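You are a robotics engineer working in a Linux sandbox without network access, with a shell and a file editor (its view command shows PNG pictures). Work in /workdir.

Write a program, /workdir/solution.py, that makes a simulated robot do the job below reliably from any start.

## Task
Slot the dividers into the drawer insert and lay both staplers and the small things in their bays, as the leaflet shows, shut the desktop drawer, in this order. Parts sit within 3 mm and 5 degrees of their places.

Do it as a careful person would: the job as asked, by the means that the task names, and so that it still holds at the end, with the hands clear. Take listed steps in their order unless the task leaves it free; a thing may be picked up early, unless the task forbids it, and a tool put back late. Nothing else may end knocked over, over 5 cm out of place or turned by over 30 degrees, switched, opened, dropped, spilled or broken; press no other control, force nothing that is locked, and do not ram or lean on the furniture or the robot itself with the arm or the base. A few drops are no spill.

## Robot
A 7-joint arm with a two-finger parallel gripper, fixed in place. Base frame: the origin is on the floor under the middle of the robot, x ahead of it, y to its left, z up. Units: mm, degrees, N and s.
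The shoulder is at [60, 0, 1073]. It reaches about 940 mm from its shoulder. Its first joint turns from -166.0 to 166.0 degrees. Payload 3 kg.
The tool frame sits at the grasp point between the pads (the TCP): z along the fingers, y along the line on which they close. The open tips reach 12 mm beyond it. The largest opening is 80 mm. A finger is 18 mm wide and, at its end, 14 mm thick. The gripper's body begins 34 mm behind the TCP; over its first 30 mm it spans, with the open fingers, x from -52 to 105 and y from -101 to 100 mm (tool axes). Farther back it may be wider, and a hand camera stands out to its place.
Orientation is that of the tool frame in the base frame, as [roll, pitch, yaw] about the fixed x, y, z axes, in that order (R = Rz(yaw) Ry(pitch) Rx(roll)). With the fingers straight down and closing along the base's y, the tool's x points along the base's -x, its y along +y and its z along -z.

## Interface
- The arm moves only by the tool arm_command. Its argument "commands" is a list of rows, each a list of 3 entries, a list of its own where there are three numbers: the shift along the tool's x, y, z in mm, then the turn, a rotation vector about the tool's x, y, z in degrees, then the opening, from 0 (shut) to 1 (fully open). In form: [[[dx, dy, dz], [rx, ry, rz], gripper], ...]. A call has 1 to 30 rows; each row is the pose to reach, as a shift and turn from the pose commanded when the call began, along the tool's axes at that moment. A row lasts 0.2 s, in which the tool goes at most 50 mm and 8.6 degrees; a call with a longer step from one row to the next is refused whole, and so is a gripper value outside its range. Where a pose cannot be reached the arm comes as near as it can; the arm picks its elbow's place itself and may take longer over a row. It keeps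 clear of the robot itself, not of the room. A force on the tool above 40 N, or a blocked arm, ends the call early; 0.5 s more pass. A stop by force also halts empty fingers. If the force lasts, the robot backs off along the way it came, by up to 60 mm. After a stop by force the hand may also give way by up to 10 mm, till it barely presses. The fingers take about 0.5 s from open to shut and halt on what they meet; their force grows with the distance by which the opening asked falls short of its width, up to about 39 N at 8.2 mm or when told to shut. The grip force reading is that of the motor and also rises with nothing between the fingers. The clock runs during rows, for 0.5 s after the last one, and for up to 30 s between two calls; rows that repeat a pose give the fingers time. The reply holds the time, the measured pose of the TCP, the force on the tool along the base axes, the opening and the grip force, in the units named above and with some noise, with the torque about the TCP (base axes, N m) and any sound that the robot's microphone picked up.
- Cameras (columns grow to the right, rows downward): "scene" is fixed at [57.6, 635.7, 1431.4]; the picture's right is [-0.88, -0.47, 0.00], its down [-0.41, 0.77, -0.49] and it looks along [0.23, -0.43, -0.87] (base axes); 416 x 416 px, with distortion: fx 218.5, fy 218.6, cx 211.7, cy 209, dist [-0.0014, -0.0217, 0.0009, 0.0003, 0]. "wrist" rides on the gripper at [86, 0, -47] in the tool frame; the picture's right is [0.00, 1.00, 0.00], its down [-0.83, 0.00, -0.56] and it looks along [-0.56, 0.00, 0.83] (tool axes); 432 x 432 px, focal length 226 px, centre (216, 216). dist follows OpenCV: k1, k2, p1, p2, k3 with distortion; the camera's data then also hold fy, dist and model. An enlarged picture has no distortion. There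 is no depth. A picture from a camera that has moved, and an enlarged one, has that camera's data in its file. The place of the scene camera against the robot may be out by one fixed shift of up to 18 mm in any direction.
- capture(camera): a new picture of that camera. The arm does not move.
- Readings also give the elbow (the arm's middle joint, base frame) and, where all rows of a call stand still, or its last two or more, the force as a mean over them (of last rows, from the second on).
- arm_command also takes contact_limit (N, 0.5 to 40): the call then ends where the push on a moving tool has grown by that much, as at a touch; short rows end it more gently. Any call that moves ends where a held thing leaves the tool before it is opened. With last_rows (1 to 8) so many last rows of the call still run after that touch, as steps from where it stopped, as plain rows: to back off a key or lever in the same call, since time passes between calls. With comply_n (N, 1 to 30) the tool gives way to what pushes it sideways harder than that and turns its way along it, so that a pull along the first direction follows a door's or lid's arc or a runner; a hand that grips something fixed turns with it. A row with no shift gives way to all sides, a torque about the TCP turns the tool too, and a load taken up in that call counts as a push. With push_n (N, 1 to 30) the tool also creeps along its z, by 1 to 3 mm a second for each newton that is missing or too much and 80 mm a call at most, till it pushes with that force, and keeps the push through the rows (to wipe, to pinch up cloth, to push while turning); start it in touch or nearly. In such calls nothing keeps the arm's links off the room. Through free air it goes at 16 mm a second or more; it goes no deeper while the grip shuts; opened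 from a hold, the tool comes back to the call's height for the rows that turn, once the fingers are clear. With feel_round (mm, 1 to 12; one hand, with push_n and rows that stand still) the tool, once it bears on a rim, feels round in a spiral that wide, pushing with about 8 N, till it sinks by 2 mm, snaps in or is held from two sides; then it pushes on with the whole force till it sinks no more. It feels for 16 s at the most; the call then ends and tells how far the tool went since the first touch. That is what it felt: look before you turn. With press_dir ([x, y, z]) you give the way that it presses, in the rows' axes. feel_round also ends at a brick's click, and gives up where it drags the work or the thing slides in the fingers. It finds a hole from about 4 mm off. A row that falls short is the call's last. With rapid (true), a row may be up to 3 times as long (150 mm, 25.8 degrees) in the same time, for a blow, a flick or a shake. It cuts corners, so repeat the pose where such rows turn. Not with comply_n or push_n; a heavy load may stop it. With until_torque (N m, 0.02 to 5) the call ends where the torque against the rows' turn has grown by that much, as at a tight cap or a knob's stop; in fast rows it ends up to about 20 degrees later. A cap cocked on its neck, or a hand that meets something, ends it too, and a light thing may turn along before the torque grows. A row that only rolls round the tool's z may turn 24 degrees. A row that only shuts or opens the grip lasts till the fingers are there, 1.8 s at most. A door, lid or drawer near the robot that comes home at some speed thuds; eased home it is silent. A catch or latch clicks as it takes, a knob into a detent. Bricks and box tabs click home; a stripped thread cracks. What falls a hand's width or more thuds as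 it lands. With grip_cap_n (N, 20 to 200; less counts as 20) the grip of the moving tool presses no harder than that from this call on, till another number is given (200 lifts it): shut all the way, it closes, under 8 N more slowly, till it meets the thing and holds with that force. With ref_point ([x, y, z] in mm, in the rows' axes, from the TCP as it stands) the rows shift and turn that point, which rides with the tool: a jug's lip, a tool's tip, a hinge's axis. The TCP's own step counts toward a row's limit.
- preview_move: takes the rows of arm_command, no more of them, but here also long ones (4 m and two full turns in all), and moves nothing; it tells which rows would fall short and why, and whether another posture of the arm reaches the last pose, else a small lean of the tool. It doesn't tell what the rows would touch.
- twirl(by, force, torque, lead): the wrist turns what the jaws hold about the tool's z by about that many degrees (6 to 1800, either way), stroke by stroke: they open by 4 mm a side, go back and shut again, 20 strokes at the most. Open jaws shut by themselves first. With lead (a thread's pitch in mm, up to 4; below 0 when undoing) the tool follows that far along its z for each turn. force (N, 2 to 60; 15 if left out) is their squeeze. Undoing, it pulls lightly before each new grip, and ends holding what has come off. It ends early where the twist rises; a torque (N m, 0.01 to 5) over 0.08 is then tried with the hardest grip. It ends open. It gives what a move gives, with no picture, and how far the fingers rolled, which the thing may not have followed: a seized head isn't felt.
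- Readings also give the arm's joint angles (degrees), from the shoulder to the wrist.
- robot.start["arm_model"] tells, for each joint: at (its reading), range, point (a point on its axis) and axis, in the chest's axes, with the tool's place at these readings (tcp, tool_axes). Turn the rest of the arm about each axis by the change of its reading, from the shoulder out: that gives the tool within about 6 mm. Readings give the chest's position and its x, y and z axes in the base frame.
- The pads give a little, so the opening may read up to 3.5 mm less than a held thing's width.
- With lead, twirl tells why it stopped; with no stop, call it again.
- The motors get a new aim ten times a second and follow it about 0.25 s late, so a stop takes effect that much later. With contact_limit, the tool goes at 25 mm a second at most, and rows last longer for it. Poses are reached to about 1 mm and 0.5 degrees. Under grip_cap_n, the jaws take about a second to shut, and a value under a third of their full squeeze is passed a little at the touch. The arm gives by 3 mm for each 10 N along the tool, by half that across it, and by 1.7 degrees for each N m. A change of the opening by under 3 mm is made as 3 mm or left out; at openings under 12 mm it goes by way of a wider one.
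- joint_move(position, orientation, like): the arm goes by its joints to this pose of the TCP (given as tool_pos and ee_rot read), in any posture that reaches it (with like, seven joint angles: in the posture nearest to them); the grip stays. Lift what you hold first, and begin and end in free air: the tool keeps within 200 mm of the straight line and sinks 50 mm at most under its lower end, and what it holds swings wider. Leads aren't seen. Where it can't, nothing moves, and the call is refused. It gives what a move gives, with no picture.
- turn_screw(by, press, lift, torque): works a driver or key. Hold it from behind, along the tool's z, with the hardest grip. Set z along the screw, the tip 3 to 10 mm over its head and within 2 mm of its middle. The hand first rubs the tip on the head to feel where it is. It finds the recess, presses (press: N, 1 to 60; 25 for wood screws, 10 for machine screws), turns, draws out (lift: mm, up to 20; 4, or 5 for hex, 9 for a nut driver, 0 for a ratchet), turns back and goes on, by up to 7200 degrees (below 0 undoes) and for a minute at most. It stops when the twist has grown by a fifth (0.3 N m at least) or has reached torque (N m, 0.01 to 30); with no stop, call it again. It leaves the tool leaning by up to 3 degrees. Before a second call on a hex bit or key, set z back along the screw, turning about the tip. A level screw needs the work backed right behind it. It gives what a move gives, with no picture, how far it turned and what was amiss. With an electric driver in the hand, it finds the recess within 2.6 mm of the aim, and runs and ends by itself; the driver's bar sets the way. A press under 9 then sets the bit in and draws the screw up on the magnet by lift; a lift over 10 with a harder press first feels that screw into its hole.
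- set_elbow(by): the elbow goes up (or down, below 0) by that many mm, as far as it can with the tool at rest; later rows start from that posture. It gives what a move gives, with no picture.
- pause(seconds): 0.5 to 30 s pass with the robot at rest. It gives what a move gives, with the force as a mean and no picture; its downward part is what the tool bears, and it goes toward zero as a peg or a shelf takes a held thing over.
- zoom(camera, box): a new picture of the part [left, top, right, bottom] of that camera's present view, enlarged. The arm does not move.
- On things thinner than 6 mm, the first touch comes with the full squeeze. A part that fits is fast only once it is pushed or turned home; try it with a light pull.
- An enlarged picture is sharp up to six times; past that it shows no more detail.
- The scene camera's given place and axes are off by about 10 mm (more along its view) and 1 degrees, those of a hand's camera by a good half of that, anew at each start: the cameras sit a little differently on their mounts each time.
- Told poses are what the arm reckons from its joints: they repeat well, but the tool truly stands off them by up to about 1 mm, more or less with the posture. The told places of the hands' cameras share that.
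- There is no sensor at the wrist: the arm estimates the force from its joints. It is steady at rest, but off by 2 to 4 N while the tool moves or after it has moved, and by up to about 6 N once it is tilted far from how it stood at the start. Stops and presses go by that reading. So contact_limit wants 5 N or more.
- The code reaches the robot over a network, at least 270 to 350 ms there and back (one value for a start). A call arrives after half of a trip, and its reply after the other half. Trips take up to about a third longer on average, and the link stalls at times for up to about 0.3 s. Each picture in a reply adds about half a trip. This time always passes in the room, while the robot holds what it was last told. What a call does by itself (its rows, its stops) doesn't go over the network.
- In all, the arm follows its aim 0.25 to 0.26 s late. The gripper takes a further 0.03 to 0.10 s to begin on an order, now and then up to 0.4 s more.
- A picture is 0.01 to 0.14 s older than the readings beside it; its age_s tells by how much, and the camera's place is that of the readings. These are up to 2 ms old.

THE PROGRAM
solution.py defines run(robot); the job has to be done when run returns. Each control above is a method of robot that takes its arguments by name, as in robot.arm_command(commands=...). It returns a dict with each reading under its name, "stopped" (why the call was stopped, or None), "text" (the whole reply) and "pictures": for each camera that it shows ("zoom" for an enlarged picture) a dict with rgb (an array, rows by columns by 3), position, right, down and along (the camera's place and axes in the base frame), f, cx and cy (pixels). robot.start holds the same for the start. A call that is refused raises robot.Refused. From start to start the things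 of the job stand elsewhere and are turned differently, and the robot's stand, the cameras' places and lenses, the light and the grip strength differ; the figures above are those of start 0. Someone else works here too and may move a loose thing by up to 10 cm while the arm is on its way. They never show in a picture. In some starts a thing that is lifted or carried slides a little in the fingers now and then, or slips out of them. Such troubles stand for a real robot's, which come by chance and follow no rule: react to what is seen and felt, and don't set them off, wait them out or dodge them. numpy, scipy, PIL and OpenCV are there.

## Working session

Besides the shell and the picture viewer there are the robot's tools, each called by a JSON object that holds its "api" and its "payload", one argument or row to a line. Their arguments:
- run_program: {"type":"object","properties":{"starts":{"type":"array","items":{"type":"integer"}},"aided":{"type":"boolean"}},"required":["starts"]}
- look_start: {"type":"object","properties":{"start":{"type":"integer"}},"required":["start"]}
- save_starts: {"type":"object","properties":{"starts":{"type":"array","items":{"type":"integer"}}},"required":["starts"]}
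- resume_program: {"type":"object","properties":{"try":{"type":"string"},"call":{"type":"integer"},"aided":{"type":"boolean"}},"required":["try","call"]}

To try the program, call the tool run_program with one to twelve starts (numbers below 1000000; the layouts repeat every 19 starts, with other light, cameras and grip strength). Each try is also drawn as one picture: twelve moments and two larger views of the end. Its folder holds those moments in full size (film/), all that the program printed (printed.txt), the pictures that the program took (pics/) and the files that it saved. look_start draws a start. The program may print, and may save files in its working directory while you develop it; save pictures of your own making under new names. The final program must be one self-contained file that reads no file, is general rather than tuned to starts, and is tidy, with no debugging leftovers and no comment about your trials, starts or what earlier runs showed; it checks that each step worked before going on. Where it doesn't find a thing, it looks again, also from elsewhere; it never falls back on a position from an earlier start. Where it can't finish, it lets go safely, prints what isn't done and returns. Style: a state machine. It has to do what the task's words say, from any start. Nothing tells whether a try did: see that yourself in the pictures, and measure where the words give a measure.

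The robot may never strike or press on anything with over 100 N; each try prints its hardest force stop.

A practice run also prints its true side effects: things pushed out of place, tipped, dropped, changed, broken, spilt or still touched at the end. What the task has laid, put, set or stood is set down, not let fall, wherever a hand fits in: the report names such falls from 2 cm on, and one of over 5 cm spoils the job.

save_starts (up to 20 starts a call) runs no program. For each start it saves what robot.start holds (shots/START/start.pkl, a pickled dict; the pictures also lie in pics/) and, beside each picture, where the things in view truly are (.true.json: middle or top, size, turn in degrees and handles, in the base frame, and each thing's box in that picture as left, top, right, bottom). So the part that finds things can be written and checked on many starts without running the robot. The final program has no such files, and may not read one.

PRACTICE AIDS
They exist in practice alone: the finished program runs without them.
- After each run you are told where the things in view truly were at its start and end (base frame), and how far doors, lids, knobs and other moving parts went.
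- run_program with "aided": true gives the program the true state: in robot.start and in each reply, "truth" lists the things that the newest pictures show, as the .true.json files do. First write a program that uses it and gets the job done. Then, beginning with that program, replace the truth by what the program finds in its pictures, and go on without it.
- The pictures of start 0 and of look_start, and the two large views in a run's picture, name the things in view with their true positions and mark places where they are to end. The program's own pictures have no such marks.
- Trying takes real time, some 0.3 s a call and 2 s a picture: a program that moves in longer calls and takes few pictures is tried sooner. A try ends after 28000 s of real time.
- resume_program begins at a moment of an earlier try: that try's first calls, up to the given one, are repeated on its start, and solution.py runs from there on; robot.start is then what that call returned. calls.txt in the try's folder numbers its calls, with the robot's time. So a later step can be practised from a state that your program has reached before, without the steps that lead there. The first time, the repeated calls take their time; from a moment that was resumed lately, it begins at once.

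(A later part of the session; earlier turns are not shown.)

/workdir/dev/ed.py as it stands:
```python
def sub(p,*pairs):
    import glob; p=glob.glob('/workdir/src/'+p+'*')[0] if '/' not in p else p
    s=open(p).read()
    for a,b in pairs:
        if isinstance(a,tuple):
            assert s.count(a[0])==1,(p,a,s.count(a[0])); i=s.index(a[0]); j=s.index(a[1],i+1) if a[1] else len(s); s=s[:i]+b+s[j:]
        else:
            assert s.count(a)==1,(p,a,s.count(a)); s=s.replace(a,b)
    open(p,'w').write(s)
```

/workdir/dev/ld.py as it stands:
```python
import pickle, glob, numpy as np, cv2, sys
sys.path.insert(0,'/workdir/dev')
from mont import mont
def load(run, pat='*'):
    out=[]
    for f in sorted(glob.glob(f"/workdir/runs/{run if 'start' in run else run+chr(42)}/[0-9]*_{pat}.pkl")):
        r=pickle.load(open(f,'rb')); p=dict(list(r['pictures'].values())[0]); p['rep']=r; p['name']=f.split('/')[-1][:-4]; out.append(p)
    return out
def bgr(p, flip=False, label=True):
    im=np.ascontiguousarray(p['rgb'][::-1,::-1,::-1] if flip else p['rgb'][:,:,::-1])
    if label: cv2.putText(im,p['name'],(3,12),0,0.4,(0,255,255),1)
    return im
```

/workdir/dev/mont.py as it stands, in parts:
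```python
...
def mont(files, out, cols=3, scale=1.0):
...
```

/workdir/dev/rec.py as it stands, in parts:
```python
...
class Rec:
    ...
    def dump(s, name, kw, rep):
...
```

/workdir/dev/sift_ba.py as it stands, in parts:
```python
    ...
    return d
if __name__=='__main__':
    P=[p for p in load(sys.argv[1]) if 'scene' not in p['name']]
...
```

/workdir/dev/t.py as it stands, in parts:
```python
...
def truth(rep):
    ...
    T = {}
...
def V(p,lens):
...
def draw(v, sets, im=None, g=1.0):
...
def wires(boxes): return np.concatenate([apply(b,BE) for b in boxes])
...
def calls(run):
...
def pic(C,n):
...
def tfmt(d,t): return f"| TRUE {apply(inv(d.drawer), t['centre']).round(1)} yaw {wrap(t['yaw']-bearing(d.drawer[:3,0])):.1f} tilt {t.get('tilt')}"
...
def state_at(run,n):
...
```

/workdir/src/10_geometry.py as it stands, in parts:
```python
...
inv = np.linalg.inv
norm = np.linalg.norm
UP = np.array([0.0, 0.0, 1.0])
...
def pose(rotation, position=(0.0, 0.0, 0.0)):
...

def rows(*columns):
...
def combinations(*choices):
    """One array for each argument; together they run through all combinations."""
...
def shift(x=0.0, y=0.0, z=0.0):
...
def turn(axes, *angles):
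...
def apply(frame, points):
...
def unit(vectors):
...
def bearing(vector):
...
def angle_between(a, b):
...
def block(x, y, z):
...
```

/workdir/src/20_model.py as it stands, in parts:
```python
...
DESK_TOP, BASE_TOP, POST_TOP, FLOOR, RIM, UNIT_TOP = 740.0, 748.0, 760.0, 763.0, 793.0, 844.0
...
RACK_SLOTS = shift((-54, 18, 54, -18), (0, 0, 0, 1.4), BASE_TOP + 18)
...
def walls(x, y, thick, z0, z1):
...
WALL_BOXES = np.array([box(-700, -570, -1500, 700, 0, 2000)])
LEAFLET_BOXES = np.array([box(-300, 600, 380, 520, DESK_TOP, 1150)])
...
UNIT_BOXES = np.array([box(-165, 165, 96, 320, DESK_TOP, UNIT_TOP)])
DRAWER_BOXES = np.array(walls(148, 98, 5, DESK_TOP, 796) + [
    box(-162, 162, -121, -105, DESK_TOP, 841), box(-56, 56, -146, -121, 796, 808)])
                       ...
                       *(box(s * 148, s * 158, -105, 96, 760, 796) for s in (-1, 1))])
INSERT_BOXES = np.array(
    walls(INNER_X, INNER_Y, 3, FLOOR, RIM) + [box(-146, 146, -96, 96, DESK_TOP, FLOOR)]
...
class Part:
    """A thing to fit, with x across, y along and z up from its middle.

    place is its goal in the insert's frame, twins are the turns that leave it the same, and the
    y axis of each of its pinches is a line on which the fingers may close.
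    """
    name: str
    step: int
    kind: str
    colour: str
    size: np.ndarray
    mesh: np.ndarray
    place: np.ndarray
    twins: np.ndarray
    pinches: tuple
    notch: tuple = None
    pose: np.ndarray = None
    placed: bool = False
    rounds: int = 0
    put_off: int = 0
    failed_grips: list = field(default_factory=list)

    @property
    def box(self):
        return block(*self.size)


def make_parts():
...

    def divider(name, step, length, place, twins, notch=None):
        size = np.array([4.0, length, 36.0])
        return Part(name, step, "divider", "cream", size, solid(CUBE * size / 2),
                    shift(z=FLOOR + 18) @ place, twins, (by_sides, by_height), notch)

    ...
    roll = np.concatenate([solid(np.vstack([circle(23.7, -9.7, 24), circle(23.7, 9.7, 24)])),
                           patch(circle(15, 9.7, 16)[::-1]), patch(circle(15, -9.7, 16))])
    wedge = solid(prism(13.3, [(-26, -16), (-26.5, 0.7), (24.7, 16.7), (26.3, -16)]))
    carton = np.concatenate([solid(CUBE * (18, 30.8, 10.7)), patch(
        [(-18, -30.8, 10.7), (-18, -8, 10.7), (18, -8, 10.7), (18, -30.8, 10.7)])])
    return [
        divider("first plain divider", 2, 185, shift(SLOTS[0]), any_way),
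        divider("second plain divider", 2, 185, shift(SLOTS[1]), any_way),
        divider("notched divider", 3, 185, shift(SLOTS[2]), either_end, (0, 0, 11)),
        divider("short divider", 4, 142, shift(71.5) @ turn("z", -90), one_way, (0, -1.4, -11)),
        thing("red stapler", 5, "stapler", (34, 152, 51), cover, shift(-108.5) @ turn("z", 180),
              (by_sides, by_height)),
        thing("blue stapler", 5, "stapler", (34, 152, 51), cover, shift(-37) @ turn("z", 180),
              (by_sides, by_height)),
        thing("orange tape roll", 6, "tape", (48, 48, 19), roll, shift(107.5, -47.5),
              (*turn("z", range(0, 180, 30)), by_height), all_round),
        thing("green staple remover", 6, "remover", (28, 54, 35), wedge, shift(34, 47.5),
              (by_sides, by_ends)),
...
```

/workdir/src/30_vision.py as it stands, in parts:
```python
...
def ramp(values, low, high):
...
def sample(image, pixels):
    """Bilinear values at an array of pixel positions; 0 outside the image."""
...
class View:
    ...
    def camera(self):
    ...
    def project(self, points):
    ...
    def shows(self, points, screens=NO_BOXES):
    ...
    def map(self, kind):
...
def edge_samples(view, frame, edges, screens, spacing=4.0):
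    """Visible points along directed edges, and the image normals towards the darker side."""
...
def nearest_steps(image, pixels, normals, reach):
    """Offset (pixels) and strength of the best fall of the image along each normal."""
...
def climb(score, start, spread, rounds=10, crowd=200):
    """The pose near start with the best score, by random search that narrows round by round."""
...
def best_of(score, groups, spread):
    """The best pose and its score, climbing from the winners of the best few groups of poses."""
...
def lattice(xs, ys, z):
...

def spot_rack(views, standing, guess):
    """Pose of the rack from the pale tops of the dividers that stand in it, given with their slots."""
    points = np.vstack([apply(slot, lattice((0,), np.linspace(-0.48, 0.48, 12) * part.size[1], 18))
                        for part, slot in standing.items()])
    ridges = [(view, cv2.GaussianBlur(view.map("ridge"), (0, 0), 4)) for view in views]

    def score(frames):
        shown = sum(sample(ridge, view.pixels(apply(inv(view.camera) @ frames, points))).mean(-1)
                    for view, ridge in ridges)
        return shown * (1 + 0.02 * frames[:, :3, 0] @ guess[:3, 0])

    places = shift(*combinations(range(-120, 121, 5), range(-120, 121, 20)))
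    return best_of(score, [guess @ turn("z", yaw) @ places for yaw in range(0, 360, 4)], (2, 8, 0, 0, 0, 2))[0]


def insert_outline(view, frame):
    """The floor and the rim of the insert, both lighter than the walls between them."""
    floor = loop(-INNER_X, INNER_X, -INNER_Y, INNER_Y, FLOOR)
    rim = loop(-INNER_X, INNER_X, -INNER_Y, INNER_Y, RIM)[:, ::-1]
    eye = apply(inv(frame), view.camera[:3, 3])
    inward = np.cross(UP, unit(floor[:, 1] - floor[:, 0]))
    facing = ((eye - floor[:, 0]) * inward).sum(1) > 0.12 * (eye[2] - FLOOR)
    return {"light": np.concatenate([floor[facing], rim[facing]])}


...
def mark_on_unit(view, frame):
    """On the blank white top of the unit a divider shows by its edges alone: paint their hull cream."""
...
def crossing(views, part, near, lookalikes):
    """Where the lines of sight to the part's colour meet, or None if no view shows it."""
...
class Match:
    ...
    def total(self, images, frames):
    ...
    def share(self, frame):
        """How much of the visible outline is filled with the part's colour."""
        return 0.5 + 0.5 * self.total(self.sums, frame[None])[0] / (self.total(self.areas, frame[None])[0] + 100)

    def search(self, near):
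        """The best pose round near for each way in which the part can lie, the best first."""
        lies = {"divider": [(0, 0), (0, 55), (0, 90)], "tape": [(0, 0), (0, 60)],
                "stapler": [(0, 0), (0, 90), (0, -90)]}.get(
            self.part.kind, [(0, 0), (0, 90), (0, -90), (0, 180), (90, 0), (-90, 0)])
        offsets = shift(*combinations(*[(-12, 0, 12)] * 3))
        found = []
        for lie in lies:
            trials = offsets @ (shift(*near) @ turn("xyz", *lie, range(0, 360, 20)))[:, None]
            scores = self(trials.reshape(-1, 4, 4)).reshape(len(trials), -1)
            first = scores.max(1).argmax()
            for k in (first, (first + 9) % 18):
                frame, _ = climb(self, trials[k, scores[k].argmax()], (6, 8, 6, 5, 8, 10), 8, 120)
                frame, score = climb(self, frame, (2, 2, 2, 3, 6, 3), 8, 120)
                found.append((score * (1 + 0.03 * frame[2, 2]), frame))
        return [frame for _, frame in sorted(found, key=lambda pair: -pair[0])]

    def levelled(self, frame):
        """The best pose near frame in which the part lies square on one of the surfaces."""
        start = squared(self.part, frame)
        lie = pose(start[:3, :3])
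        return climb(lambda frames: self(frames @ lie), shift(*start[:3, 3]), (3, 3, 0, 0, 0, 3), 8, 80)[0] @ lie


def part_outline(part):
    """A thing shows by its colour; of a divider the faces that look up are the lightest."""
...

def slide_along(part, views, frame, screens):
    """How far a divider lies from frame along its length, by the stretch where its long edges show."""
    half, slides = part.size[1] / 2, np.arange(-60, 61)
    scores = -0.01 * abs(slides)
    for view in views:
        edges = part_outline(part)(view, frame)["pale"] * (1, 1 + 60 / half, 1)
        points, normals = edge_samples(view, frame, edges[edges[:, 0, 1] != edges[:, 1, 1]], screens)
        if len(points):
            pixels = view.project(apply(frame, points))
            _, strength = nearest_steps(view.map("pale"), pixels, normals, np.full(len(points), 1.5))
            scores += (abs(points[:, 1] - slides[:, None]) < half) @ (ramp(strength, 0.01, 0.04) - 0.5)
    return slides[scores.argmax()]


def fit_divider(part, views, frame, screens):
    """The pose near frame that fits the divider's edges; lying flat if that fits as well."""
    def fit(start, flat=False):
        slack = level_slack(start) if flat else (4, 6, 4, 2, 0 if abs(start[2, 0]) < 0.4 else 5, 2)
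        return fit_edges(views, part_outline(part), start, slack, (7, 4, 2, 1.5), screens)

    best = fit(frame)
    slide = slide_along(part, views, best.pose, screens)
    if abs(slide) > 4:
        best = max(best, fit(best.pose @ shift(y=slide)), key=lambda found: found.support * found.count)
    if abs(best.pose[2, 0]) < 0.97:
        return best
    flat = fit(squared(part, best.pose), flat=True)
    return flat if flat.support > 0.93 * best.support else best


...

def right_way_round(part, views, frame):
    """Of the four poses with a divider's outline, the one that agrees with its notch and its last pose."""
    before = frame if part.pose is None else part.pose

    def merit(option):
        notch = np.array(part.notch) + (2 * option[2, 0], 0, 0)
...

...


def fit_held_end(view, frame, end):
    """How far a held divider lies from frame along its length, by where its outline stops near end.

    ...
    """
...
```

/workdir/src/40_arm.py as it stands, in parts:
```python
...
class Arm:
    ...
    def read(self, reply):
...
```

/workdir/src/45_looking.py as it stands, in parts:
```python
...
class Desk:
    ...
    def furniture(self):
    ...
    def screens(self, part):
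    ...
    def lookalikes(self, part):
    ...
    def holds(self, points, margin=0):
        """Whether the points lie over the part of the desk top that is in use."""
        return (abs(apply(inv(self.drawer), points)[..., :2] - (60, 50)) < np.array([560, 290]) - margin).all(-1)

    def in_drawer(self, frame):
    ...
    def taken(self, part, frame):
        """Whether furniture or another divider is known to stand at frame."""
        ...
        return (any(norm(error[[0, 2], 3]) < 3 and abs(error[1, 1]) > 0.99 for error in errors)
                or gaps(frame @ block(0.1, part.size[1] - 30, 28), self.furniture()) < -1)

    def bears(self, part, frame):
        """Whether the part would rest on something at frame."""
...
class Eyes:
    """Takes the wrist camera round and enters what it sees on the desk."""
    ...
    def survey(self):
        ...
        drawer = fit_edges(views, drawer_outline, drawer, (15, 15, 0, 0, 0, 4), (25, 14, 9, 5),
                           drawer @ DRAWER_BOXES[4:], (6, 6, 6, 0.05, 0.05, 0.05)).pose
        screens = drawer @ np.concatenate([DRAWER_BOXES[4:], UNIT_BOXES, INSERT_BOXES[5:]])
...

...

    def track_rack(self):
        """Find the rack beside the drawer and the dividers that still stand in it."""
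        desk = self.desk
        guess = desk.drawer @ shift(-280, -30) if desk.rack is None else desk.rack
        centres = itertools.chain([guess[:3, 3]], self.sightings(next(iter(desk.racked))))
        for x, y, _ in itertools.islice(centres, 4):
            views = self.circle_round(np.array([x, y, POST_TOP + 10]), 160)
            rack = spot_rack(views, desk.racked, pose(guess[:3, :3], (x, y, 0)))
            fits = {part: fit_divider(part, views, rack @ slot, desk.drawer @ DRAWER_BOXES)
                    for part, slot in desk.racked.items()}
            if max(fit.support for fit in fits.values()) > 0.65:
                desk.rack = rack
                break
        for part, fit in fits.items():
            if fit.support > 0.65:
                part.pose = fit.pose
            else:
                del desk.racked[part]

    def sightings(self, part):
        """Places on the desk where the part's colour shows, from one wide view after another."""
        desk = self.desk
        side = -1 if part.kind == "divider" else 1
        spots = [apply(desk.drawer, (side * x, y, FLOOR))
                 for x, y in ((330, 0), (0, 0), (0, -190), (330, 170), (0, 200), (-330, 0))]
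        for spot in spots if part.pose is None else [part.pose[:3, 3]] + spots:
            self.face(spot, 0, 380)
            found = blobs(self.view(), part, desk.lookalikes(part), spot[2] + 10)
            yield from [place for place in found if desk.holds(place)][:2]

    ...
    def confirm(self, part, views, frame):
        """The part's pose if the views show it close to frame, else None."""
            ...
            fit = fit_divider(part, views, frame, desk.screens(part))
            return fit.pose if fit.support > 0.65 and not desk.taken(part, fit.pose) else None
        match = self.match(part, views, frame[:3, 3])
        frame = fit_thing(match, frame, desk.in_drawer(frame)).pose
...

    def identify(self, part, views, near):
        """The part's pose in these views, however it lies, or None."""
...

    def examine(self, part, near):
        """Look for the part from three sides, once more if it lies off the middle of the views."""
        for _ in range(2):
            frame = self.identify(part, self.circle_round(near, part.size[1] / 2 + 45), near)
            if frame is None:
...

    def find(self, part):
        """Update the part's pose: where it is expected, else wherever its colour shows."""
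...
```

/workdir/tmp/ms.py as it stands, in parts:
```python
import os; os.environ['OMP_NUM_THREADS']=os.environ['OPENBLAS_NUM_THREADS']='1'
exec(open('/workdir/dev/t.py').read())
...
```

View /workdir/tmp/m.png

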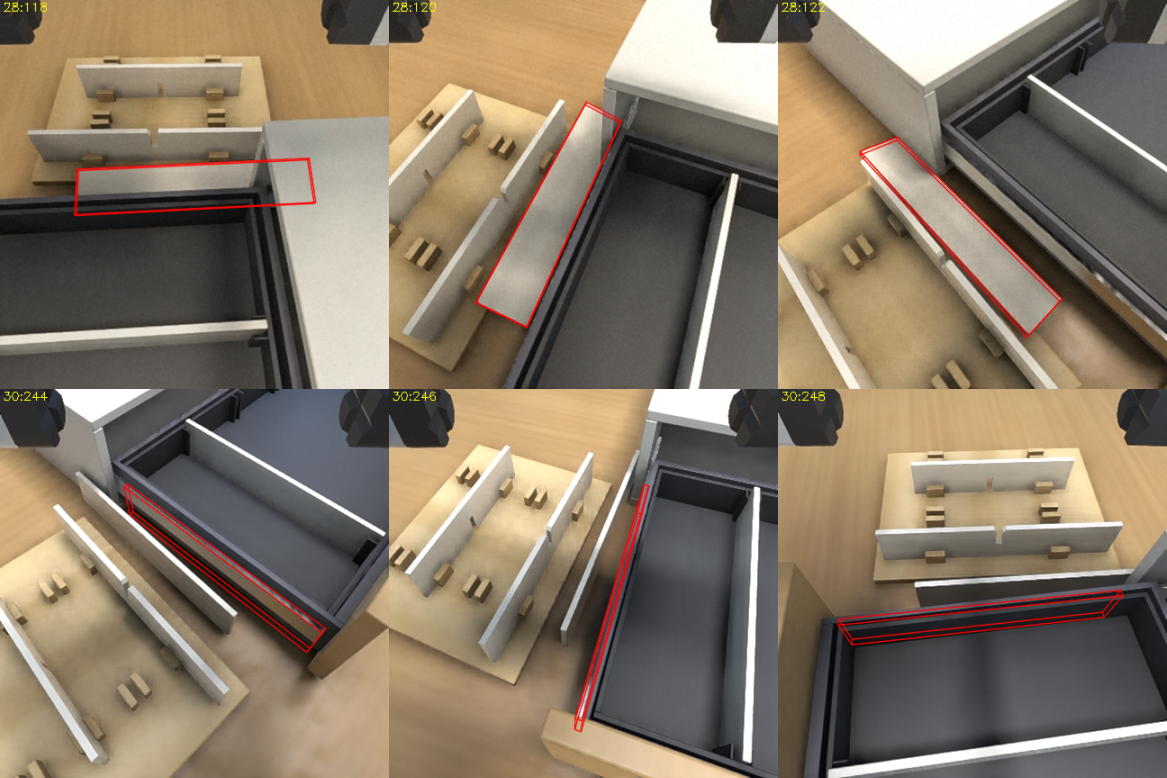

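```bash
cd /workdir && cat > dev/ds.py <<'E'
# dataset of look triples: run, calls, desk before, truth
exec(open('/workdir/dev/t.py').read())
import re, os
def finds(run):
    log=open(f'/workdir/runs/{run}/log.txt').read()
    S=[(int(a),b,c) for a,b,c in re.findall(r'^\[(\d+) t\d+ cpu\d+\] (\w+) ?(.*)$',log,re.M)]
    return [(S[i][0],S[i+1][0],S[i][2],[s[1] for s in S[max(i-3,0):i]]) for i in range(len(S)-1) if S[i][1]=='FIND']
def views_of(C,ks,lens,d):
    vs=[V(pic(C,k),lens) for k in ks]
    for v in vs: mark_on_unit(v,d.unit)
    return vs
def centre_of(vs):
    M=np.zeros((3,3)); b=np.zeros(3)
    for v in vs:
        ray=unit(v.camera[:3,:3]@np.r_[(216-v.centre)/v.focal,1]); A=np.eye(3)-np.outer(ray,ray); M+=A; b+=A@v.camera[:3,3]
    return np.linalg.solve(M,b)
def truths(C,ks):
    T={}
    for k in ks:
        for t in truth(C[k][2]).values(): T[(t['name'],tuple(np.round(np.array(t['centre'])/6)))]=t
    return list(T.values())
E
cat > tmp/a.py <<'E'
exec(open('/workdir/dev/ds.py').read())
def notch_depth(views,frame,screens):
    out=[]
    for view in views:
        side=np.sign(apply(inv(frame),view.camera[:3,3])[0]); res=[]
        for z in (1,-1):
            pts=apply(frame,rows(2*side,np.arange(-9,9.1,1.0)[:,None],z*np.array([8,11,14,16.5])))
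            if not view.shows(pts.reshape(-1,3),screens).all(): res.append(np.nan); continue
            prof=np.log(sample(view.map('pale'),view.project(pts))+0.3)
            l,r=prof[:-10]-prof[5:-5],prof[10:]-prof[5:-5]
            res.append(np.maximum(np.minimum(l,r),np.minimum(-l,-r)).clip(0).mean(1).max())
        out.append(res)
    return np.array(out)
def ends(part,views,frame,screens):
    Y,E=[],[]
    for view in views:
        edges=part_outline(part)(view,frame)['pale']*(1,2,1)
        points,normals=edge_samples(view,frame,edges[edges[:,0,1]!=edges[:,1,1]],screens)
        if len(points):
            _,s=nearest_steps(view.map('pale'),view.project(apply(frame,points)),normals,np.full(len(points),1.5)); Y+=list(points[:,1]); E+=list(ramp(s,0.01,0.04))
    Y,E=np.array(Y),np.array(E); h=part.size[1]/2
    return [E[abs(Y-c)<8].mean() if (abs(Y-c)<8).any() else np.nan for c in (-h-12,-h+11,h-11,h+12)]
import warnings; warnings.simplefilter('ignore')
R=[]
for path in sorted(glob.glob('/workdir/runs/02[012]*/desk.pkl')):
    r=path.split('/')[-2]; C=calls(r); last=None
    for a,b,name,prev in finds(r):
        if 'divider' not in name: continue
        lens,d=state_at(r,b); p=[p for p in d.parts if p.name==name][0]; ks=[k for k in range(a,b+1) if C[k][0]=='zoom'][-3:]
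        if p.pose is None or b-a>14 or last is not None and norm(last-p.pose)<4: continue
        last=p.pose
        t=min(truths(C,ks),key=lambda t:norm(t['centre']-p.pose[:3,3]))
        if norm(t['centre']-p.pose[:3,3])>4: continue
        vs=views_of(C,ks,lens,d); N=notch_depth(vs,p.pose,d.screens(p))
        R.append((t['name'],r,b,angle_between(UP,p.pose[:3,2]),N,ends(p,vs,p.pose,d.screens(p)),d.in_drawer(p.pose)))
pickle.dump(R,open('/workdir/tmp/R.pkl','wb'))
for nm in ('plain','notched','short'):
    X=sorted([x for x in R if nm in x[0]],key=lambda x:np.nanmax(x[4])); print(nm,len(X),np.percentile([np.nanmax(x[4]) for x in X],[0,5,25,50,75,95,100]).round(3)*100)
    for x in (X[-4:] if nm=='plain' else X[:4]): print('  ',x[1],x[2],'tilt %.0f'%x[3],(100*x[4].T).round().tolist(),x[6])
E=np.array([x[5] for x in R]); print(np.nanpercentile(E,[0,2,10,50,90,98,100],axis=0))
print(np.nanpercentile(E[:,[0,3]].sum(1),[50,90,98,100]),np.nanpercentile(E[:,[1,2]].sum(1),[0,2,10,50]))
E
time python3 tmp/a.py
```

```text
plain 105 [0.3 0.4 1.4 2.4 4.  5.6 7. ]
   020_start25 26 tilt 0 [[2.0, 1.0, 1.0], [4.0, 6.0, 1.0]] False
   020_start19 26 tilt 0 [[5.0, 2.0, 2.0], [6.0, 2.0, 1.0]] False
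   021_start27 60 tilt 0 [[1.0, 1.0, 1.0], [6.0, 4.0, 3.0]] True
   022_start29 173 tilt 0 [[1.0, 2.0, 0.0], [7.0, 3.0, 1.0]] True
notched 24 [ 21.3  26.1  29.4  36.4  50.3 174.4 181.6]
   022_start30 480 tilt 0 [[21.0, 16.0, 16.0], [2.0, 2.0, 1.0]] False
   021_start23 106 tilt 0 [[26.0, 16.0, 13.0], [1.0, 2.0, 1.0]] False
   022_start28 128 tilt 0 [[8.0, 20.0, 27.0], [2.0, 1.0, 3.0]] False
   022_start29 245 tilt 0 [[28.0, 22.0, 18.0], [1.0, 2.0, 1.0]] False
short 19 [nan nan nan nan nan nan nan]
   021_start22 144 tilt 0 [[2.0, 0.0, 1.0], [11.0, 33.0, 30.0]] False
   021_start22 176 tilt 0 [[nan, nan, nan], [nan, nan, nan]] True
   021_start23 146 tilt 0 [[1.0, 2.0, 1.0], [14.0, 20.0, 8.0]] False
   021_start23 178 tilt 0 [[nan, nan, nan], [nan, nan, nan]] True
[[0.   0.72 0.6  0.  ]
 [0.   0.83 0.8  0.  ]
 [0.02 1.   1.   0.  ]
 [0.09 1.   1.   0.05]
 [0.2  1.   1.   0.22]
 [0.28 1.   1.   0.35]
 [0.51 1.   1.   0.4 ]]
[0.15 0.36 0.49 0.6 ] [1.48 1.6  1.97 2.  ]
real	0m16.132s
user	0m15.946s
sys	0m0.461s
```

```bash
cd /workdir && cat > tmp/e.py <<'E'
exec(open('dev/ed.py').read())
sub('20',(('DRAWER_BOXES = ','INSERT_BOXES = '),'''FRONT_BOXES = np.array([box(-162, 162, -121, -105, DESK_TOP, 841), box(-56, 56, -146, -121, 796, 808)])
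RUNNER_BOXES = np.array([box(s * 148, s * 158, -105, 96, 760, 786) for s in (-1, 1)])
DRAWER_BOXES = np.array([*walls(148, 98, 5, DESK_TOP, 796), *FRONT_BOXES, *RUNNER_BOXES])
PALE_BOXES = np.array([*WALL_BOXES, *LEAFLET_BOXES, *RUNNER_BOXES, FRONT_BOXES[1],
                       *shift(0, 208) @ walls(158, 105, 9, DESK_TOP, UNIT_TOP)])
'''))
sub('30',
(('    def search(self, near):','    def levelled('),'''    def improve(self, starts):
        """The best pose near each of the starts, the best of all first."""
        found = [climb(self, climb(self, start, (6, 10, 6, 5, 10, 8), 8, 120)[0], (2, 2, 2, 3, 6, 3), 8, 120)
                 for start in starts]
        return [frame for frame, score in sorted(found, key=lambda pair: -pair[1] * (1 + 0.03 * pair[0][2, 2]))]

    def search(self, near):
        """Likely poses of a thing close to near, for each way in which it can lie."""
        lies = {"tape": [(0, 0), (0, 60)], "stapler": [(0, 0), (0, 90), (0, -90)]}.get(
            self.part.kind, [(0, 0), (0, 90), (0, -90), (0, 180), (90, 0), (-90, 0)])
        offsets = shift(*combinations(*[(-12, 0, 12)] * 3))
        starts = []
        for lie in lies:
            trials = offsets @ (shift(*near) @ turn("xyz", *lie, range(0, 360, 20)))[:, None]
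            scores = self(trials.reshape(-1, 4, 4)).reshape(len(trials), -1)
            first = scores.max(1).argmax()
            starts += [trials[k, scores[k].argmax()] for k in (first, (first + 9) % 18)]
        return self.improve(starts)

    def sweep(self, near):
        """Likely poses of a divider anywhere round near: on edge, leaning or flat, at several heights."""
        offsets = shift(*combinations(range(-108, 109, 9), range(-90, 91, 45)))
        places = (shift(*near) @ turn("z", range(0, 180, 7))[:, None] @ offsets).reshape(-1, 4, 4)
        groups = (shift(z=z) @ places @ turn("y", roll) for z in (-20, 5, 30) for roll in (0, 50, 90, 130))
        return self.improve([group[self(group).argmax()] for group in groups])

'''),
('''        return 0.5 + 0.5 * self.total(self.sums, frame[None])[0] / (self.total(self.areas, frame[None])[0] + 100)''',
'''        area = self.total(self.areas, frame[None])[0] + 0.06 * self.part.size[1] * self.part.size[2]
        return 0.5 + 0.5 * self.total(self.sums, frame[None])[0] / area'''),
(('def slide_along(','def fit_divider('),'''def long_edges(part, views, frame, screens):
    """Places along a divider's long edges and past their ends, and how clearly an edge shows at each."""
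    found = [np.zeros((2, 0))]
    for view in views:
        edges = part_outline(part)(view, frame)["pale"] * (1, 1 + 120 / part.size[1], 1)
        points, normals = edge_samples(view, frame, edges[edges[:, 0, 1] != edges[:, 1, 1]], screens)
        if len(points):
            pixels = view.project(apply(frame, points))
            _, strength = nearest_steps(view.map("pale"), pixels, normals, np.full(len(points), 1.5))
            found.append([points[:, 1], ramp(strength, 0.01, 0.04)])
    return np.concatenate(found, axis=1)


'''),
('''    slide = slide_along(part, views, best.pose, screens)
''','''    along, clear = long_edges(part, views, best.pose, screens)
    slide = max(range(-60, 61), key=lambda y: (abs(along - y) < part.size[1] / 2) @ (clear - 0.5) - 0.01 * abs(y))
'''),
(('def right_way_round(','def fit_held_end('),'''def notch_marks(views, frame, screens):
    """How clearly a notch shows in the middle of a divider's top and bottom edge; -1 where no view shows that."""
    marks = np.full(2, -1.0)
    for view, (k, edge) in itertools.product(views, enumerate((1, -1))):
        face = 2 * np.sign(apply(inv(frame), view.camera[:3, 3])[0])
        points = apply(frame, rows(face, np.arange(-9, 10)[:, None], edge * np.array([8, 11, 14, 16.5])))
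        if view.shows(points.reshape(-1, 3), screens).all():
            profile = np.log(sample(view.map("pale"), view.project(points)) + 0.3)
            steps = np.array([profile[:-10], profile[10:]]) - profile[5:-5]
            marks[k] = max(marks[k], np.maximum(steps.min(0), -steps.max(0)).clip(0).mean(1).max())
    return marks


def recognise(part, views, frame, screens):
    """frame, turned the right way round, if the divider there has the part's length and notch; else None."""
    along, clear = long_edges(part, views, frame, screens)
    for end, past in itertools.product((-1, 1), (-11, 12)):
        stretch = clear[abs(end * along - part.size[1] / 2 - past) < 8]
        if len(stretch) > 5 and abs(stretch.mean() - (past < 0)) > 0.68:
            return None
    marks = notch_marks(views, frame, screens)
    if marks.max() > 0.13:
        return frame @ turn("y", 180 * marks.argmax()) @ turn("y", 180 * (part.notch < 0)) if part.notch else None
    return frame if not part.notch or marks.min() < 0 else None


'''))
sub('20',('    notch: tuple = None','    notch: int = 0'),('twins, notch=None)','twins, notch=0)'),('either_end, (0, 0, 11))','either_end, 1)'),('one_way, (0, -1.4, -11))','one_way, -1)'),
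('''    y axis of each of its pinches is a line on which the fingers may close.
''','''    y axis of each of its pinches is a line on which the fingers may close. notch is 1 or -1 for a
    notch in the top or bottom edge.
'''))
E
python3 tmp/e.py; sed -i 's/DRAWER_BOXES\[4:\]/FRONT_BOXES/g' src/45_looking.py; grep -n "notch" src/*.py | cut -c1-120 | head -30
```

```text
src/20_model.py:94:    y axis of each of its pinches is a line on which the fingers may close. notch is 1 or -1 for a
src/20_model.py:95:    notch in the top or bottom edge.
src/20_model.py:106:    notch: int = 0
src/20_model.py:125:    def divider(name, step, length, place, twins, notch=0):
src/20_model.py:128:                    shift(z=FLOOR + 18) @ place, twins, (by_sides, by_height), notch)
src/20_model.py:146:        divider("notched divider", 3, 185, shift(SLOTS[2]), either_end, 1),
src/30_vision.py:461:def notch_marks(views, frame, screens):
src/30_vision.py:462:    """How clearly a notch shows in the middle of a divider's top and bottom edge; -1 where no view
src/30_vision.py:475:    """frame, turned the right way round, if the divider there has the part's length and notch; els
src/30_vision.py:481:    marks = notch_marks(views, frame, screens)
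src/30_vision.py:483:        return frame @ turn("y", 180 * marks.argmax()) @ turn("y", 180 * (part.notch < 0)) if part.
src/30_vision.py:484:    return frame if not part.notch or marks.min() < 0 else None
```

```bash
cd /workdir && cat > tmp/e.py <<'E'
exec(open('dev/ed.py').read())
sub('30',
('''top and bottom edge; -1 where no view shows that."""
    marks = np.full(2, -1.0)
''','''top and bottom edge; 1 means undecided."""
    marks = [[], []]
'''),
('''            marks[k] = max(marks[k], np.maximum(steps.min(0), -steps.max(0)).clip(0).mean(1).max())
    return marks
''','''            marks[k].append(np.maximum(steps.min(0), -steps.max(0)).clip(0).mean(1).max() / 0.12)
    return [max(found, default=1.0) for found in marks]
'''),
(('    marks = notch_marks(views, frame, screens)','def fit_held_end'),'''    top, bottom = notch_marks(views, frame, screens)
    if max(top, bottom) < 1 if part.notch else max(top, bottom) > 1:
        return None
    swapped = part.pose is not None and frame[:3, 1] @ part.pose[:3, 1] < 0
    return frame @ turn("yz", 180 * (part.notch * (top - bottom) < 0), 180 * swapped)


'''),
(('def spot_rack(','def insert_outline'),'''def spot_rack(views, standing, guess):
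    """Pose of the rack from the pale tops of the dividers that stand in it, given with their slots."""
    points = np.vstack([apply(slot, lattice((0,), np.linspace(-0.48, 0.48, 12) * part.size[1], 18))
                        for part, slot in standing.items()])
    ridges = [(view, cv2.GaussianBlur(view.map("ridge"), (0, 0), 4)) for view in views]

    def score(frames):
        shown = sum(sample(ridge, view.pixels(apply(inv(view.camera) @ frames, points))).mean(-1)
                    for view, ridge in ridges)
        return shown * (1 + 0.02 * frames[:, :3, 0] @ guess[:3, 0])

    places = shift(*combinations(range(-120, 121, 5), range(-120, 121, 20)))
    yaws = range(0, 360, 4) if len(standing) == len(RACK_SLOTS) else range(-60, 61, 4)
    return best_of(score, [guess @ turn("z", yaw) @ places for yaw in yaws], (2, 8, 0, 0, 0, 2))[0]


'''))
sub('45',
("(60, 50)) < np.array([560, 290])","(60, 20)) < np.array([560, 260])"),
("block(0.1, part.size[1] - 30, 28), self.furniture()) < -1)","block(0.1, part.size[1] - 30, 28), self.furniture()) < -0.5)"),
(('    def track_rack(self):','    def sightings('),'''    def track_rack(self):
        """Find the rack beside the drawer and the dividers that still stand in it."""
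        desk = self.desk
        guess = desk.drawer @ shift(-280, -30) if desk.rack is None else desk.rack
        centres = itertools.chain([guess[:3, 3]], self.sightings(next(iter(desk.racked))))
        for x, y, _ in itertools.islice(centres, 4):
            views = self.circle_round(np.array([x, y, POST_TOP + 10]), 160)
            found = {} if desk.rack is None else self.standing(views, desk.rack)
            if len(found) < len(desk.racked):
                racks = spot_rack(views, desk.racked, pose(guess[:3, :3], (x, y, 0))) @ shift((0, 36, -36, 72, -72))
                found = max([found] + [self.standing(views, rack) for rack in racks], key=len)
            if found:
                break
        desk.racked = {part: desk.slots[part] for part in found}
        for part, frame in found.items():
            rack = frame @ inv(desk.slots[part])
            part.pose, desk.rack = frame, shift(*rack[:2, 3] + rack[:2, 2] * frame[2, 3]) @ turn("z", bearing(rack[:3, 0]))

    def standing(self, views, rack):
        """The poses of the dividers that show in their slots if the rack stands at this pose."""
        found, screens = {}, self.desk.drawer @ DRAWER_BOXES
        for part, slot in self.desk.racked.items():
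            fit = fit_divider(part, views, rack @ slot, screens)
            if fit.support > 0.6 and recognise(part, views, fit.pose, screens) is not None:
                found[part] = fit.pose
        return found

'''),
('''            return fit.pose if fit.support > 0.65 and not desk.taken(part, fit.pose) else None
''','''            shown = fit.support > 0.65 and not desk.taken(part, fit.pose)
            return recognise(part, views, fit.pose, desk.screens(part)) if shown else None
'''),
(('    def identify(self','    def examine('),'''    def identify_thing(self, part, views, near):
        """The thing's pose in these views, however it lies, or None."""
        spot = crossing(views, part, near, self.desk.lookalikes(part))
        return None if spot is None else self.confirm(part, views, self.match(part, views, spot).search(spot)[0])

    def identify_divider(self, part, views, near):
        """The divider's pose in these views, however it lies, or None."""
        desk = self.desk
        for frame in (part.pose, None if desk.rack is None else desk.rack @ desk.slots[part]):
            if frame is not None and norm(frame[:3, 3] - near) < 60:
                frame = self.confirm(part, views, frame)
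                if frame is not None:
                    return frame
        match = self.match(part, views, near)
        frames = match.sweep(near)[:8]
        along = shift(*frames[0][:3, 3]) @ turn("z", bearing(frames[0][:3, 1]) - 90)
        frames += [match.levelled(along @ turn("y", roll)) for roll in (0, 90)]
        fits = [fit for fit in (fit_divider(part, views, frame, match.screens) for frame in frames)
                if fit.support > 0.45 and match.share(fit.pose) > 0.6
                and desk.holds(fit.pose[:3, 3]) and not desk.taken(part, fit.pose)]
        fit = max(fits, default=None, key=lambda found: (
            desk.bears(part, found.pose), found.support * match(found.pose[None])[0]))
        return fit and recognise(part, views, fit.pose, match.screens)

'''),
('''        for _ in range(2):
            frame = self.identify(part,''','''        identify = self.identify_divider if part.kind == "divider" else self.identify_thing
        for _ in range(2):
            frame = identify(part,'''))
sub('45',('''            rack = frame @ inv(desk.slots[part])
            part.pose, desk.rack = frame, shift(*rack[:2, 3] + rack[:2, 2] * frame[2, 3]) @ turn("z", bearing(rack[:3, 0]))
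''','''            part.pose = frame
            desk.rack = shift(*frame[:2, 3]) @ turn("z", bearing(frame[:3, 0])) @ shift(*-desk.slots[part][:2, 3])
'''))
E
python3 tmp/e.py; cat > tmp/idt2.py <<'E'
import os; os.environ['OMP_NUM_THREADS']=os.environ['OPENBLAS_NUM_THREADS']='1'
exec(open('/workdir/dev/ds.py').read())
cv2.setNumThreads(1)
from multiprocessing import Pool
class Out(Exception): pass
def case(c):
    r,a,b,name=c; C=calls(r); lens,d=state_at(r,a); p=[p for p in d.parts if p.name==name][0]
    Z=[k for k in range(a+1,b+1) if C[k][0]=='zoom']; T=[Z[i:i+3] for i in range(0,len(Z),3)][:2]; ks=sum(T,[])
    class E(Eyes):
        def circle_round(s,*a):
            if not T: raise Out
            return views_of(C,T.pop(0),lens,d)
        def sightings(s,p): return iter(())
    t0=time.time(); old=p.pose
    try: ok=E(None,d).find(p)
    except Out: ok=p.pose is not old
    tr=[t for t in truths(C,ks) if name.endswith(t['name']) and not any(q is not p and q.name[-13:]==name[-13:] and q.pose is not None and norm(q.pose[:3,3]-t['centre'])<5 for q in d.parts)]
    t=min(tr,key=lambda t:norm(t['centre']-p.pose[:3,3]),default=None)
    e=norm(t['centre']-p.pose[:3,3]) if ok and t else 99
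    return e,f"{r} {a} {name[:8]} {ok} {fmt(d,p.pose)} {tfmt(d,t) if t else ''} racked {len(d.racked)} {time.time()-t0:.0f}s"
cases=[]
for pat in sys.argv[1:]:
  pat,_,only=pat.partition(':')
  for path in sorted(glob.glob(f'/workdir/runs/{pat}*/desk.pkl')):
    r=path.split('/')[-2]; cnt={}
    for a,b,name,prev in finds(r):
        if (a==int(only) if only else 'divider' in name and prev[-1:]==['CHECK'] and prev[-2]!='SLOT'):
            cnt[name]=cnt.get(name,0)+1
            if cnt[name]<=3: cases.append((r,a,b,name))
if __name__=='__main__':
    with Pool(2) as P: R=P.map(case,cases,1)
    print(len(R),np.percentile([r[0] for r in R],[50,75,90]))
    for e,s in R:
        if e>2 or len(R)<5: print('%.1f'%e,s)
E
time python3 tmp/idt2.py 022 021 020
```

```text
63 [ 0.8   1.48 99.  ]
99.0 022_start28 39 first pl False [-259.4   49.2  771. ] yaw -18.2 tilt 1.8 | TRUE [-299.1   37.9  766. ] yaw -8.2 tilt 0 racked 3 2s
99.0 022_start29 335 notched  False [-30.   43.5 802.1] yaw -100.5 tilt 92.0 | TRUE [ -3.6  85.8 801. ] yaw 0.0 tilt 93 racked 1 1s
99.0 022_start30 195 second p False [-183.9   43.6  771. ] yaw -26.9 tilt 1.9 | TRUE [-173.9   41.2  758. ] yaw -3.0 tilt 0 racked 2 2s
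99.0 022_start30 258 second p False [-153.3   -6.4  765. ] yaw -0.0 tilt 1.2 | TRUE [-173.9   41.2  758. ] yaw -3.0 tilt 0 racked 2 2s
218.2 022_start30 289 second p True [ -59.7 -122.6  846. ] yaw 89.8 tilt 90.0 | TRUE [-173.9   41.2  758. ] yaw -3.0 tilt 0 racked 2 2s
2.1 022_start31 72 first pl True [ -0.7  97.3 844.3] yaw -89.9 tilt 95.0 | TRUE [  0.5  97.4 846. ] yaw 89.7 tilt 90 racked 1 1s
99.0 022_start31 104 first pl False [ -5.4 138.7 852. ] yaw -90.1 tilt 14.3 | TRUE [ -8.4 139.2 862. ] yaw -90.3 tilt 0 racked 1 2s
99.0 022_start31 265 notched  False [-261.    16.6  771. ] yaw 161.8 tilt 0.7 | TRUE [ -0.8   0.5 781. ] yaw 179.7 tilt 0 racked 1 2s
99.0 022_start32 556 notched  False [ -0.8  99.5 846. ] yaw 90.0 tilt 90.0 | TRUE [ 16.1  59.7 786. ] yaw 123.9 tilt 99 racked 1 2s
12.7 022_start33 60 first pl True [-369.7  -97.5  758.6] yaw -8.0 tilt 64.7 | TRUE [-371.2  -97.8  746. ] yaw 172.2 tilt 104 racked 3 2s
99.0 022_start34 169 notched  False [-58.1  83.8 771. ] yaw -66.7 tilt 2.3 | TRUE [-193.3   36.7  783. ] yaw -0.1 tilt 90 racked 1 2s
99.0 022_start35 105 second p False [-98.1  54.1 771. ] yaw 120.8 tilt 2.3 | TRUE [-248.1   43.5  758. ] yaw 80.9 tilt 90 racked 2 2s
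99.0 021_start19 38 first pl False [-324.6  -35.   771. ] yaw 166.1 tilt 0.0 | TRUE [-353.4  -18.   747. ] yaw 166.1 tilt 106 racked 3 2s
7.3 020_start26 252 first pl True [-17.4 132.3 863.9] yaw 89.6 tilt 22.8 | TRUE [-17.7 139.4 862. ] yaw 89.9 tilt 0 racked 3 2s
real	0m30.987s
user	0m56.451s
sys	0m4.889s
```

```bash
cd /workdir && cat > tmp/dbg.py <<'E'
src=open('/workdir/tmp/idt2.py').read().split("if __name__")[0]; exec(src)
_id=Eyes.identify_divider; _fd=fit_divider; ims=[]
def idd(s,part,views,near):
    global fit_divider
    m=s.match(part,views,near); L=[]
    def fd(p,v,f,sc):
        r=_fd(p,v,f,sc); L.append((r.support*m(r.pose[None])[0],r,f)); return r
    fit_divider=fd; out=_id(s,part,views,near); fit_divider=_fd
    L.sort(key=lambda x:-x[0])
    for sc,r,f in L[:3]: print('    ',fmt(s.desk,f),'%.0f'%m(f[None])[0],'->',fmt(s.desk,r.pose),'sup %.2f share %.2f m %.0f'%(r.support,m.share(r.pose),m(r.pose[None])[0]),'taken',s.desk.taken(part,r.pose),np.round(notch_marks(views,r.pose,m.screens),1))
    for v in views:
        im=draw(v,[(wires([L[0][1].pose@part.box]),(0,0,255))]); ims.append(im)
    return out
Eyes.identify_divider=idd
for c in cases: print(case(c)[1])
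mont(ims,'/workdir/tmp/m.png',6,0.62)
E
python3 tmp/dbg.py 022_start30:195 022_start31:104 022_start33:60 021_start19:38 022_start29:335 022_start28:39
```

```text
     [-295.7  -72.   818.8] yaw 178.3 tilt 133.3 3877 -> [-300.   -71.6  813.6] yaw 178.0 tilt 132.5 sup 0.20 share -0.06 m 1342 taken False [1. 1.]
     [-305.7  -76.4  781. ] yaw 175.8 tilt 0.0 1889 -> [-306.3  -76.3  781.4] yaw 176.0 tilt 0.2 sup 0.03 share -0.13 m 1860 taken False [1.  0.2]
     [-292.   -87.1  815.3] yaw -169.0 tilt 42.9 3481 -> [-288.7  -86.8  810.9] yaw -169.8 tilt 42.3 sup 0.03 share -0.77 m 717 taken False [1. 1.]
022_start30 195 second p False [-183.9   43.6  771. ] yaw -26.9 tilt 1.9 | TRUE [-173.9   41.2  758. ] yaw -3.0 tilt 0 racked 2 2s
     [ -5.4 138.7 852. ] yaw -90.1 tilt 14.3 2079 -> [ -7.7 139.4 859.9] yaw -89.2 tilt 2.5 sup 0.87 share 0.92 m 2575 taken True [0.1 0.2]
     [ -8.4 146.9 853.5] yaw 90.0 tilt 54.9 3812 -> [-55.5 127.3 865.5] yaw 89.2 tilt 46.8 sup 0.33 share 1.04 m 2447 taken False [0.1 0. ]
     [ -8.4 146.4 854.4] yaw 90.0 tilt 55.4 3815 -> [ -9.1 138.4 850.6] yaw 87.4 tilt 55.1 sup 0.19 share 0.94 m 3332 taken True [0.1 1. ]
022_start31 104 first pl False [ -5.4 138.7 852. ] yaw -90.1 tilt 14.3 | TRUE [ -8.4 139.2 862. ] yaw -90.3 tilt 0 racked 1 2s
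     [-374.  -125.9  770.1] yaw 171.9 tilt 61.7 2615 -> [-369.7  -97.5  758.6] yaw 172.0 tilt 64.7 sup 0.58 share 1.01 m 2271 taken False [0.2 0. ]
     [-376.6 -174.1  767.3] yaw 178.7 tilt 88.7 2520 -> [-371.6 -106.6  756.3] yaw 172.0 tilt 72.4 sup 0.57 share 0.88 m 2100 taken False [0.1 0. ]
     [-384.9 -178.5  809.5] yaw 172.0 tilt 140.1 3448 -> [-384.2 -175.2  808.5] yaw 172.2 tilt 143.6 sup 0.37 share 1.56 m 2575 taken False [0.1 0. ]
022_start33 60 first pl True [-369.7  -97.5  758.6] yaw -8.0 tilt 64.7 | TRUE [-371.2  -97.8  746. ] yaw 172.2 tilt 104 racked 3 2s
     [-337.5 -175.6  803.6] yaw 58.5 tilt 9.9 2668 -> [-286.  -204.5  806.5] yaw 58.2 tilt 10.1 sup 0.14 share -0.02 m 3398 taken False [1. 1.]
     [-360.3 -141.1  782.2] yaw -175.2 tilt 55.9 2216 -> [-368.8 -138.5  781.3] yaw 176.5 tilt 57.9 sup 0.13 share 1.11 m 1048 taken False [0.1 0.1]
     [-362.6 -144.6  796.3] yaw -176.2 tilt 100.3 2138 -> [-365.5 -146.1  765. ] yaw -178.8 tilt 90.0 sup 0.07 share 0.57 m 233 taken False [0.1 0.1]
021_start19 38 first pl False [-324.6  -35.   771. ] yaw 166.1 tilt 0.0 | TRUE [-353.4  -18.   747. ] yaw 166.1 tilt 106 racked 3 2s
     [ -3.6  85.9 796.4] yaw -140.0 tilt 89.7 2146 -> [ -4.3  85.9 801.7] yaw -139.7 tilt 94.9 sup 0.98 share 0.91 m 2108 taken True [13.8  1. ]
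     [ -3.2  86.5 797.4] yaw 39.4 tilt 89.2 2150 -> [ -4.3  85.9 801.7] yaw 40.3 tilt 85.1 sup 0.98 share 0.91 m 2108 taken True [ 1.  13.7]
     [ -3.7  86.5 811. ] yaw 39.9 tilt 87.7 2312 -> [ -4.5  85.9 802.3] yaw 40.7 tilt 84.9 sup 0.97 share 0.91 m 2097 taken True [ 1. 14.]
022_start29 335 notched  False [-30.   43.5 802.1] yaw -100.5 tilt 92.0 | TRUE [ -3.6  85.8 801. ] yaw 0.0 tilt 93 racked 1 2s
     [-417.8   13.2  802.1] yaw 149.6 tilt 116.6 3076 -> [-417.9   13.8  802.6] yaw 149.7 tilt 116.2 sup 0.01 share 0.84 m 246 taken False [0.1 0.1]
     [-408.    10.   806.4] yaw 162.3 tilt 130.1 2797 -> [-407.8   10.   806.3] yaw 162.1 tilt 130.1 sup 0.01 share 0.99 m 269 taken False [0.1 0.1]
     [-441.1   37.7  800.2] yaw 142.3 tilt 76.7 2741 -> [-440.9   36.9  765. ] yaw 141.5 tilt 90.0 sup 0.01 share 0.60 m 57 taken False [0.1 0.1]
022_start28 39 first pl False [-259.4   49.2  771. ] yaw -18.2 tilt 1.8 | TRUE [-299.1   37.9  766. ] yaw -8.2 tilt 0 racked 3 2s
```

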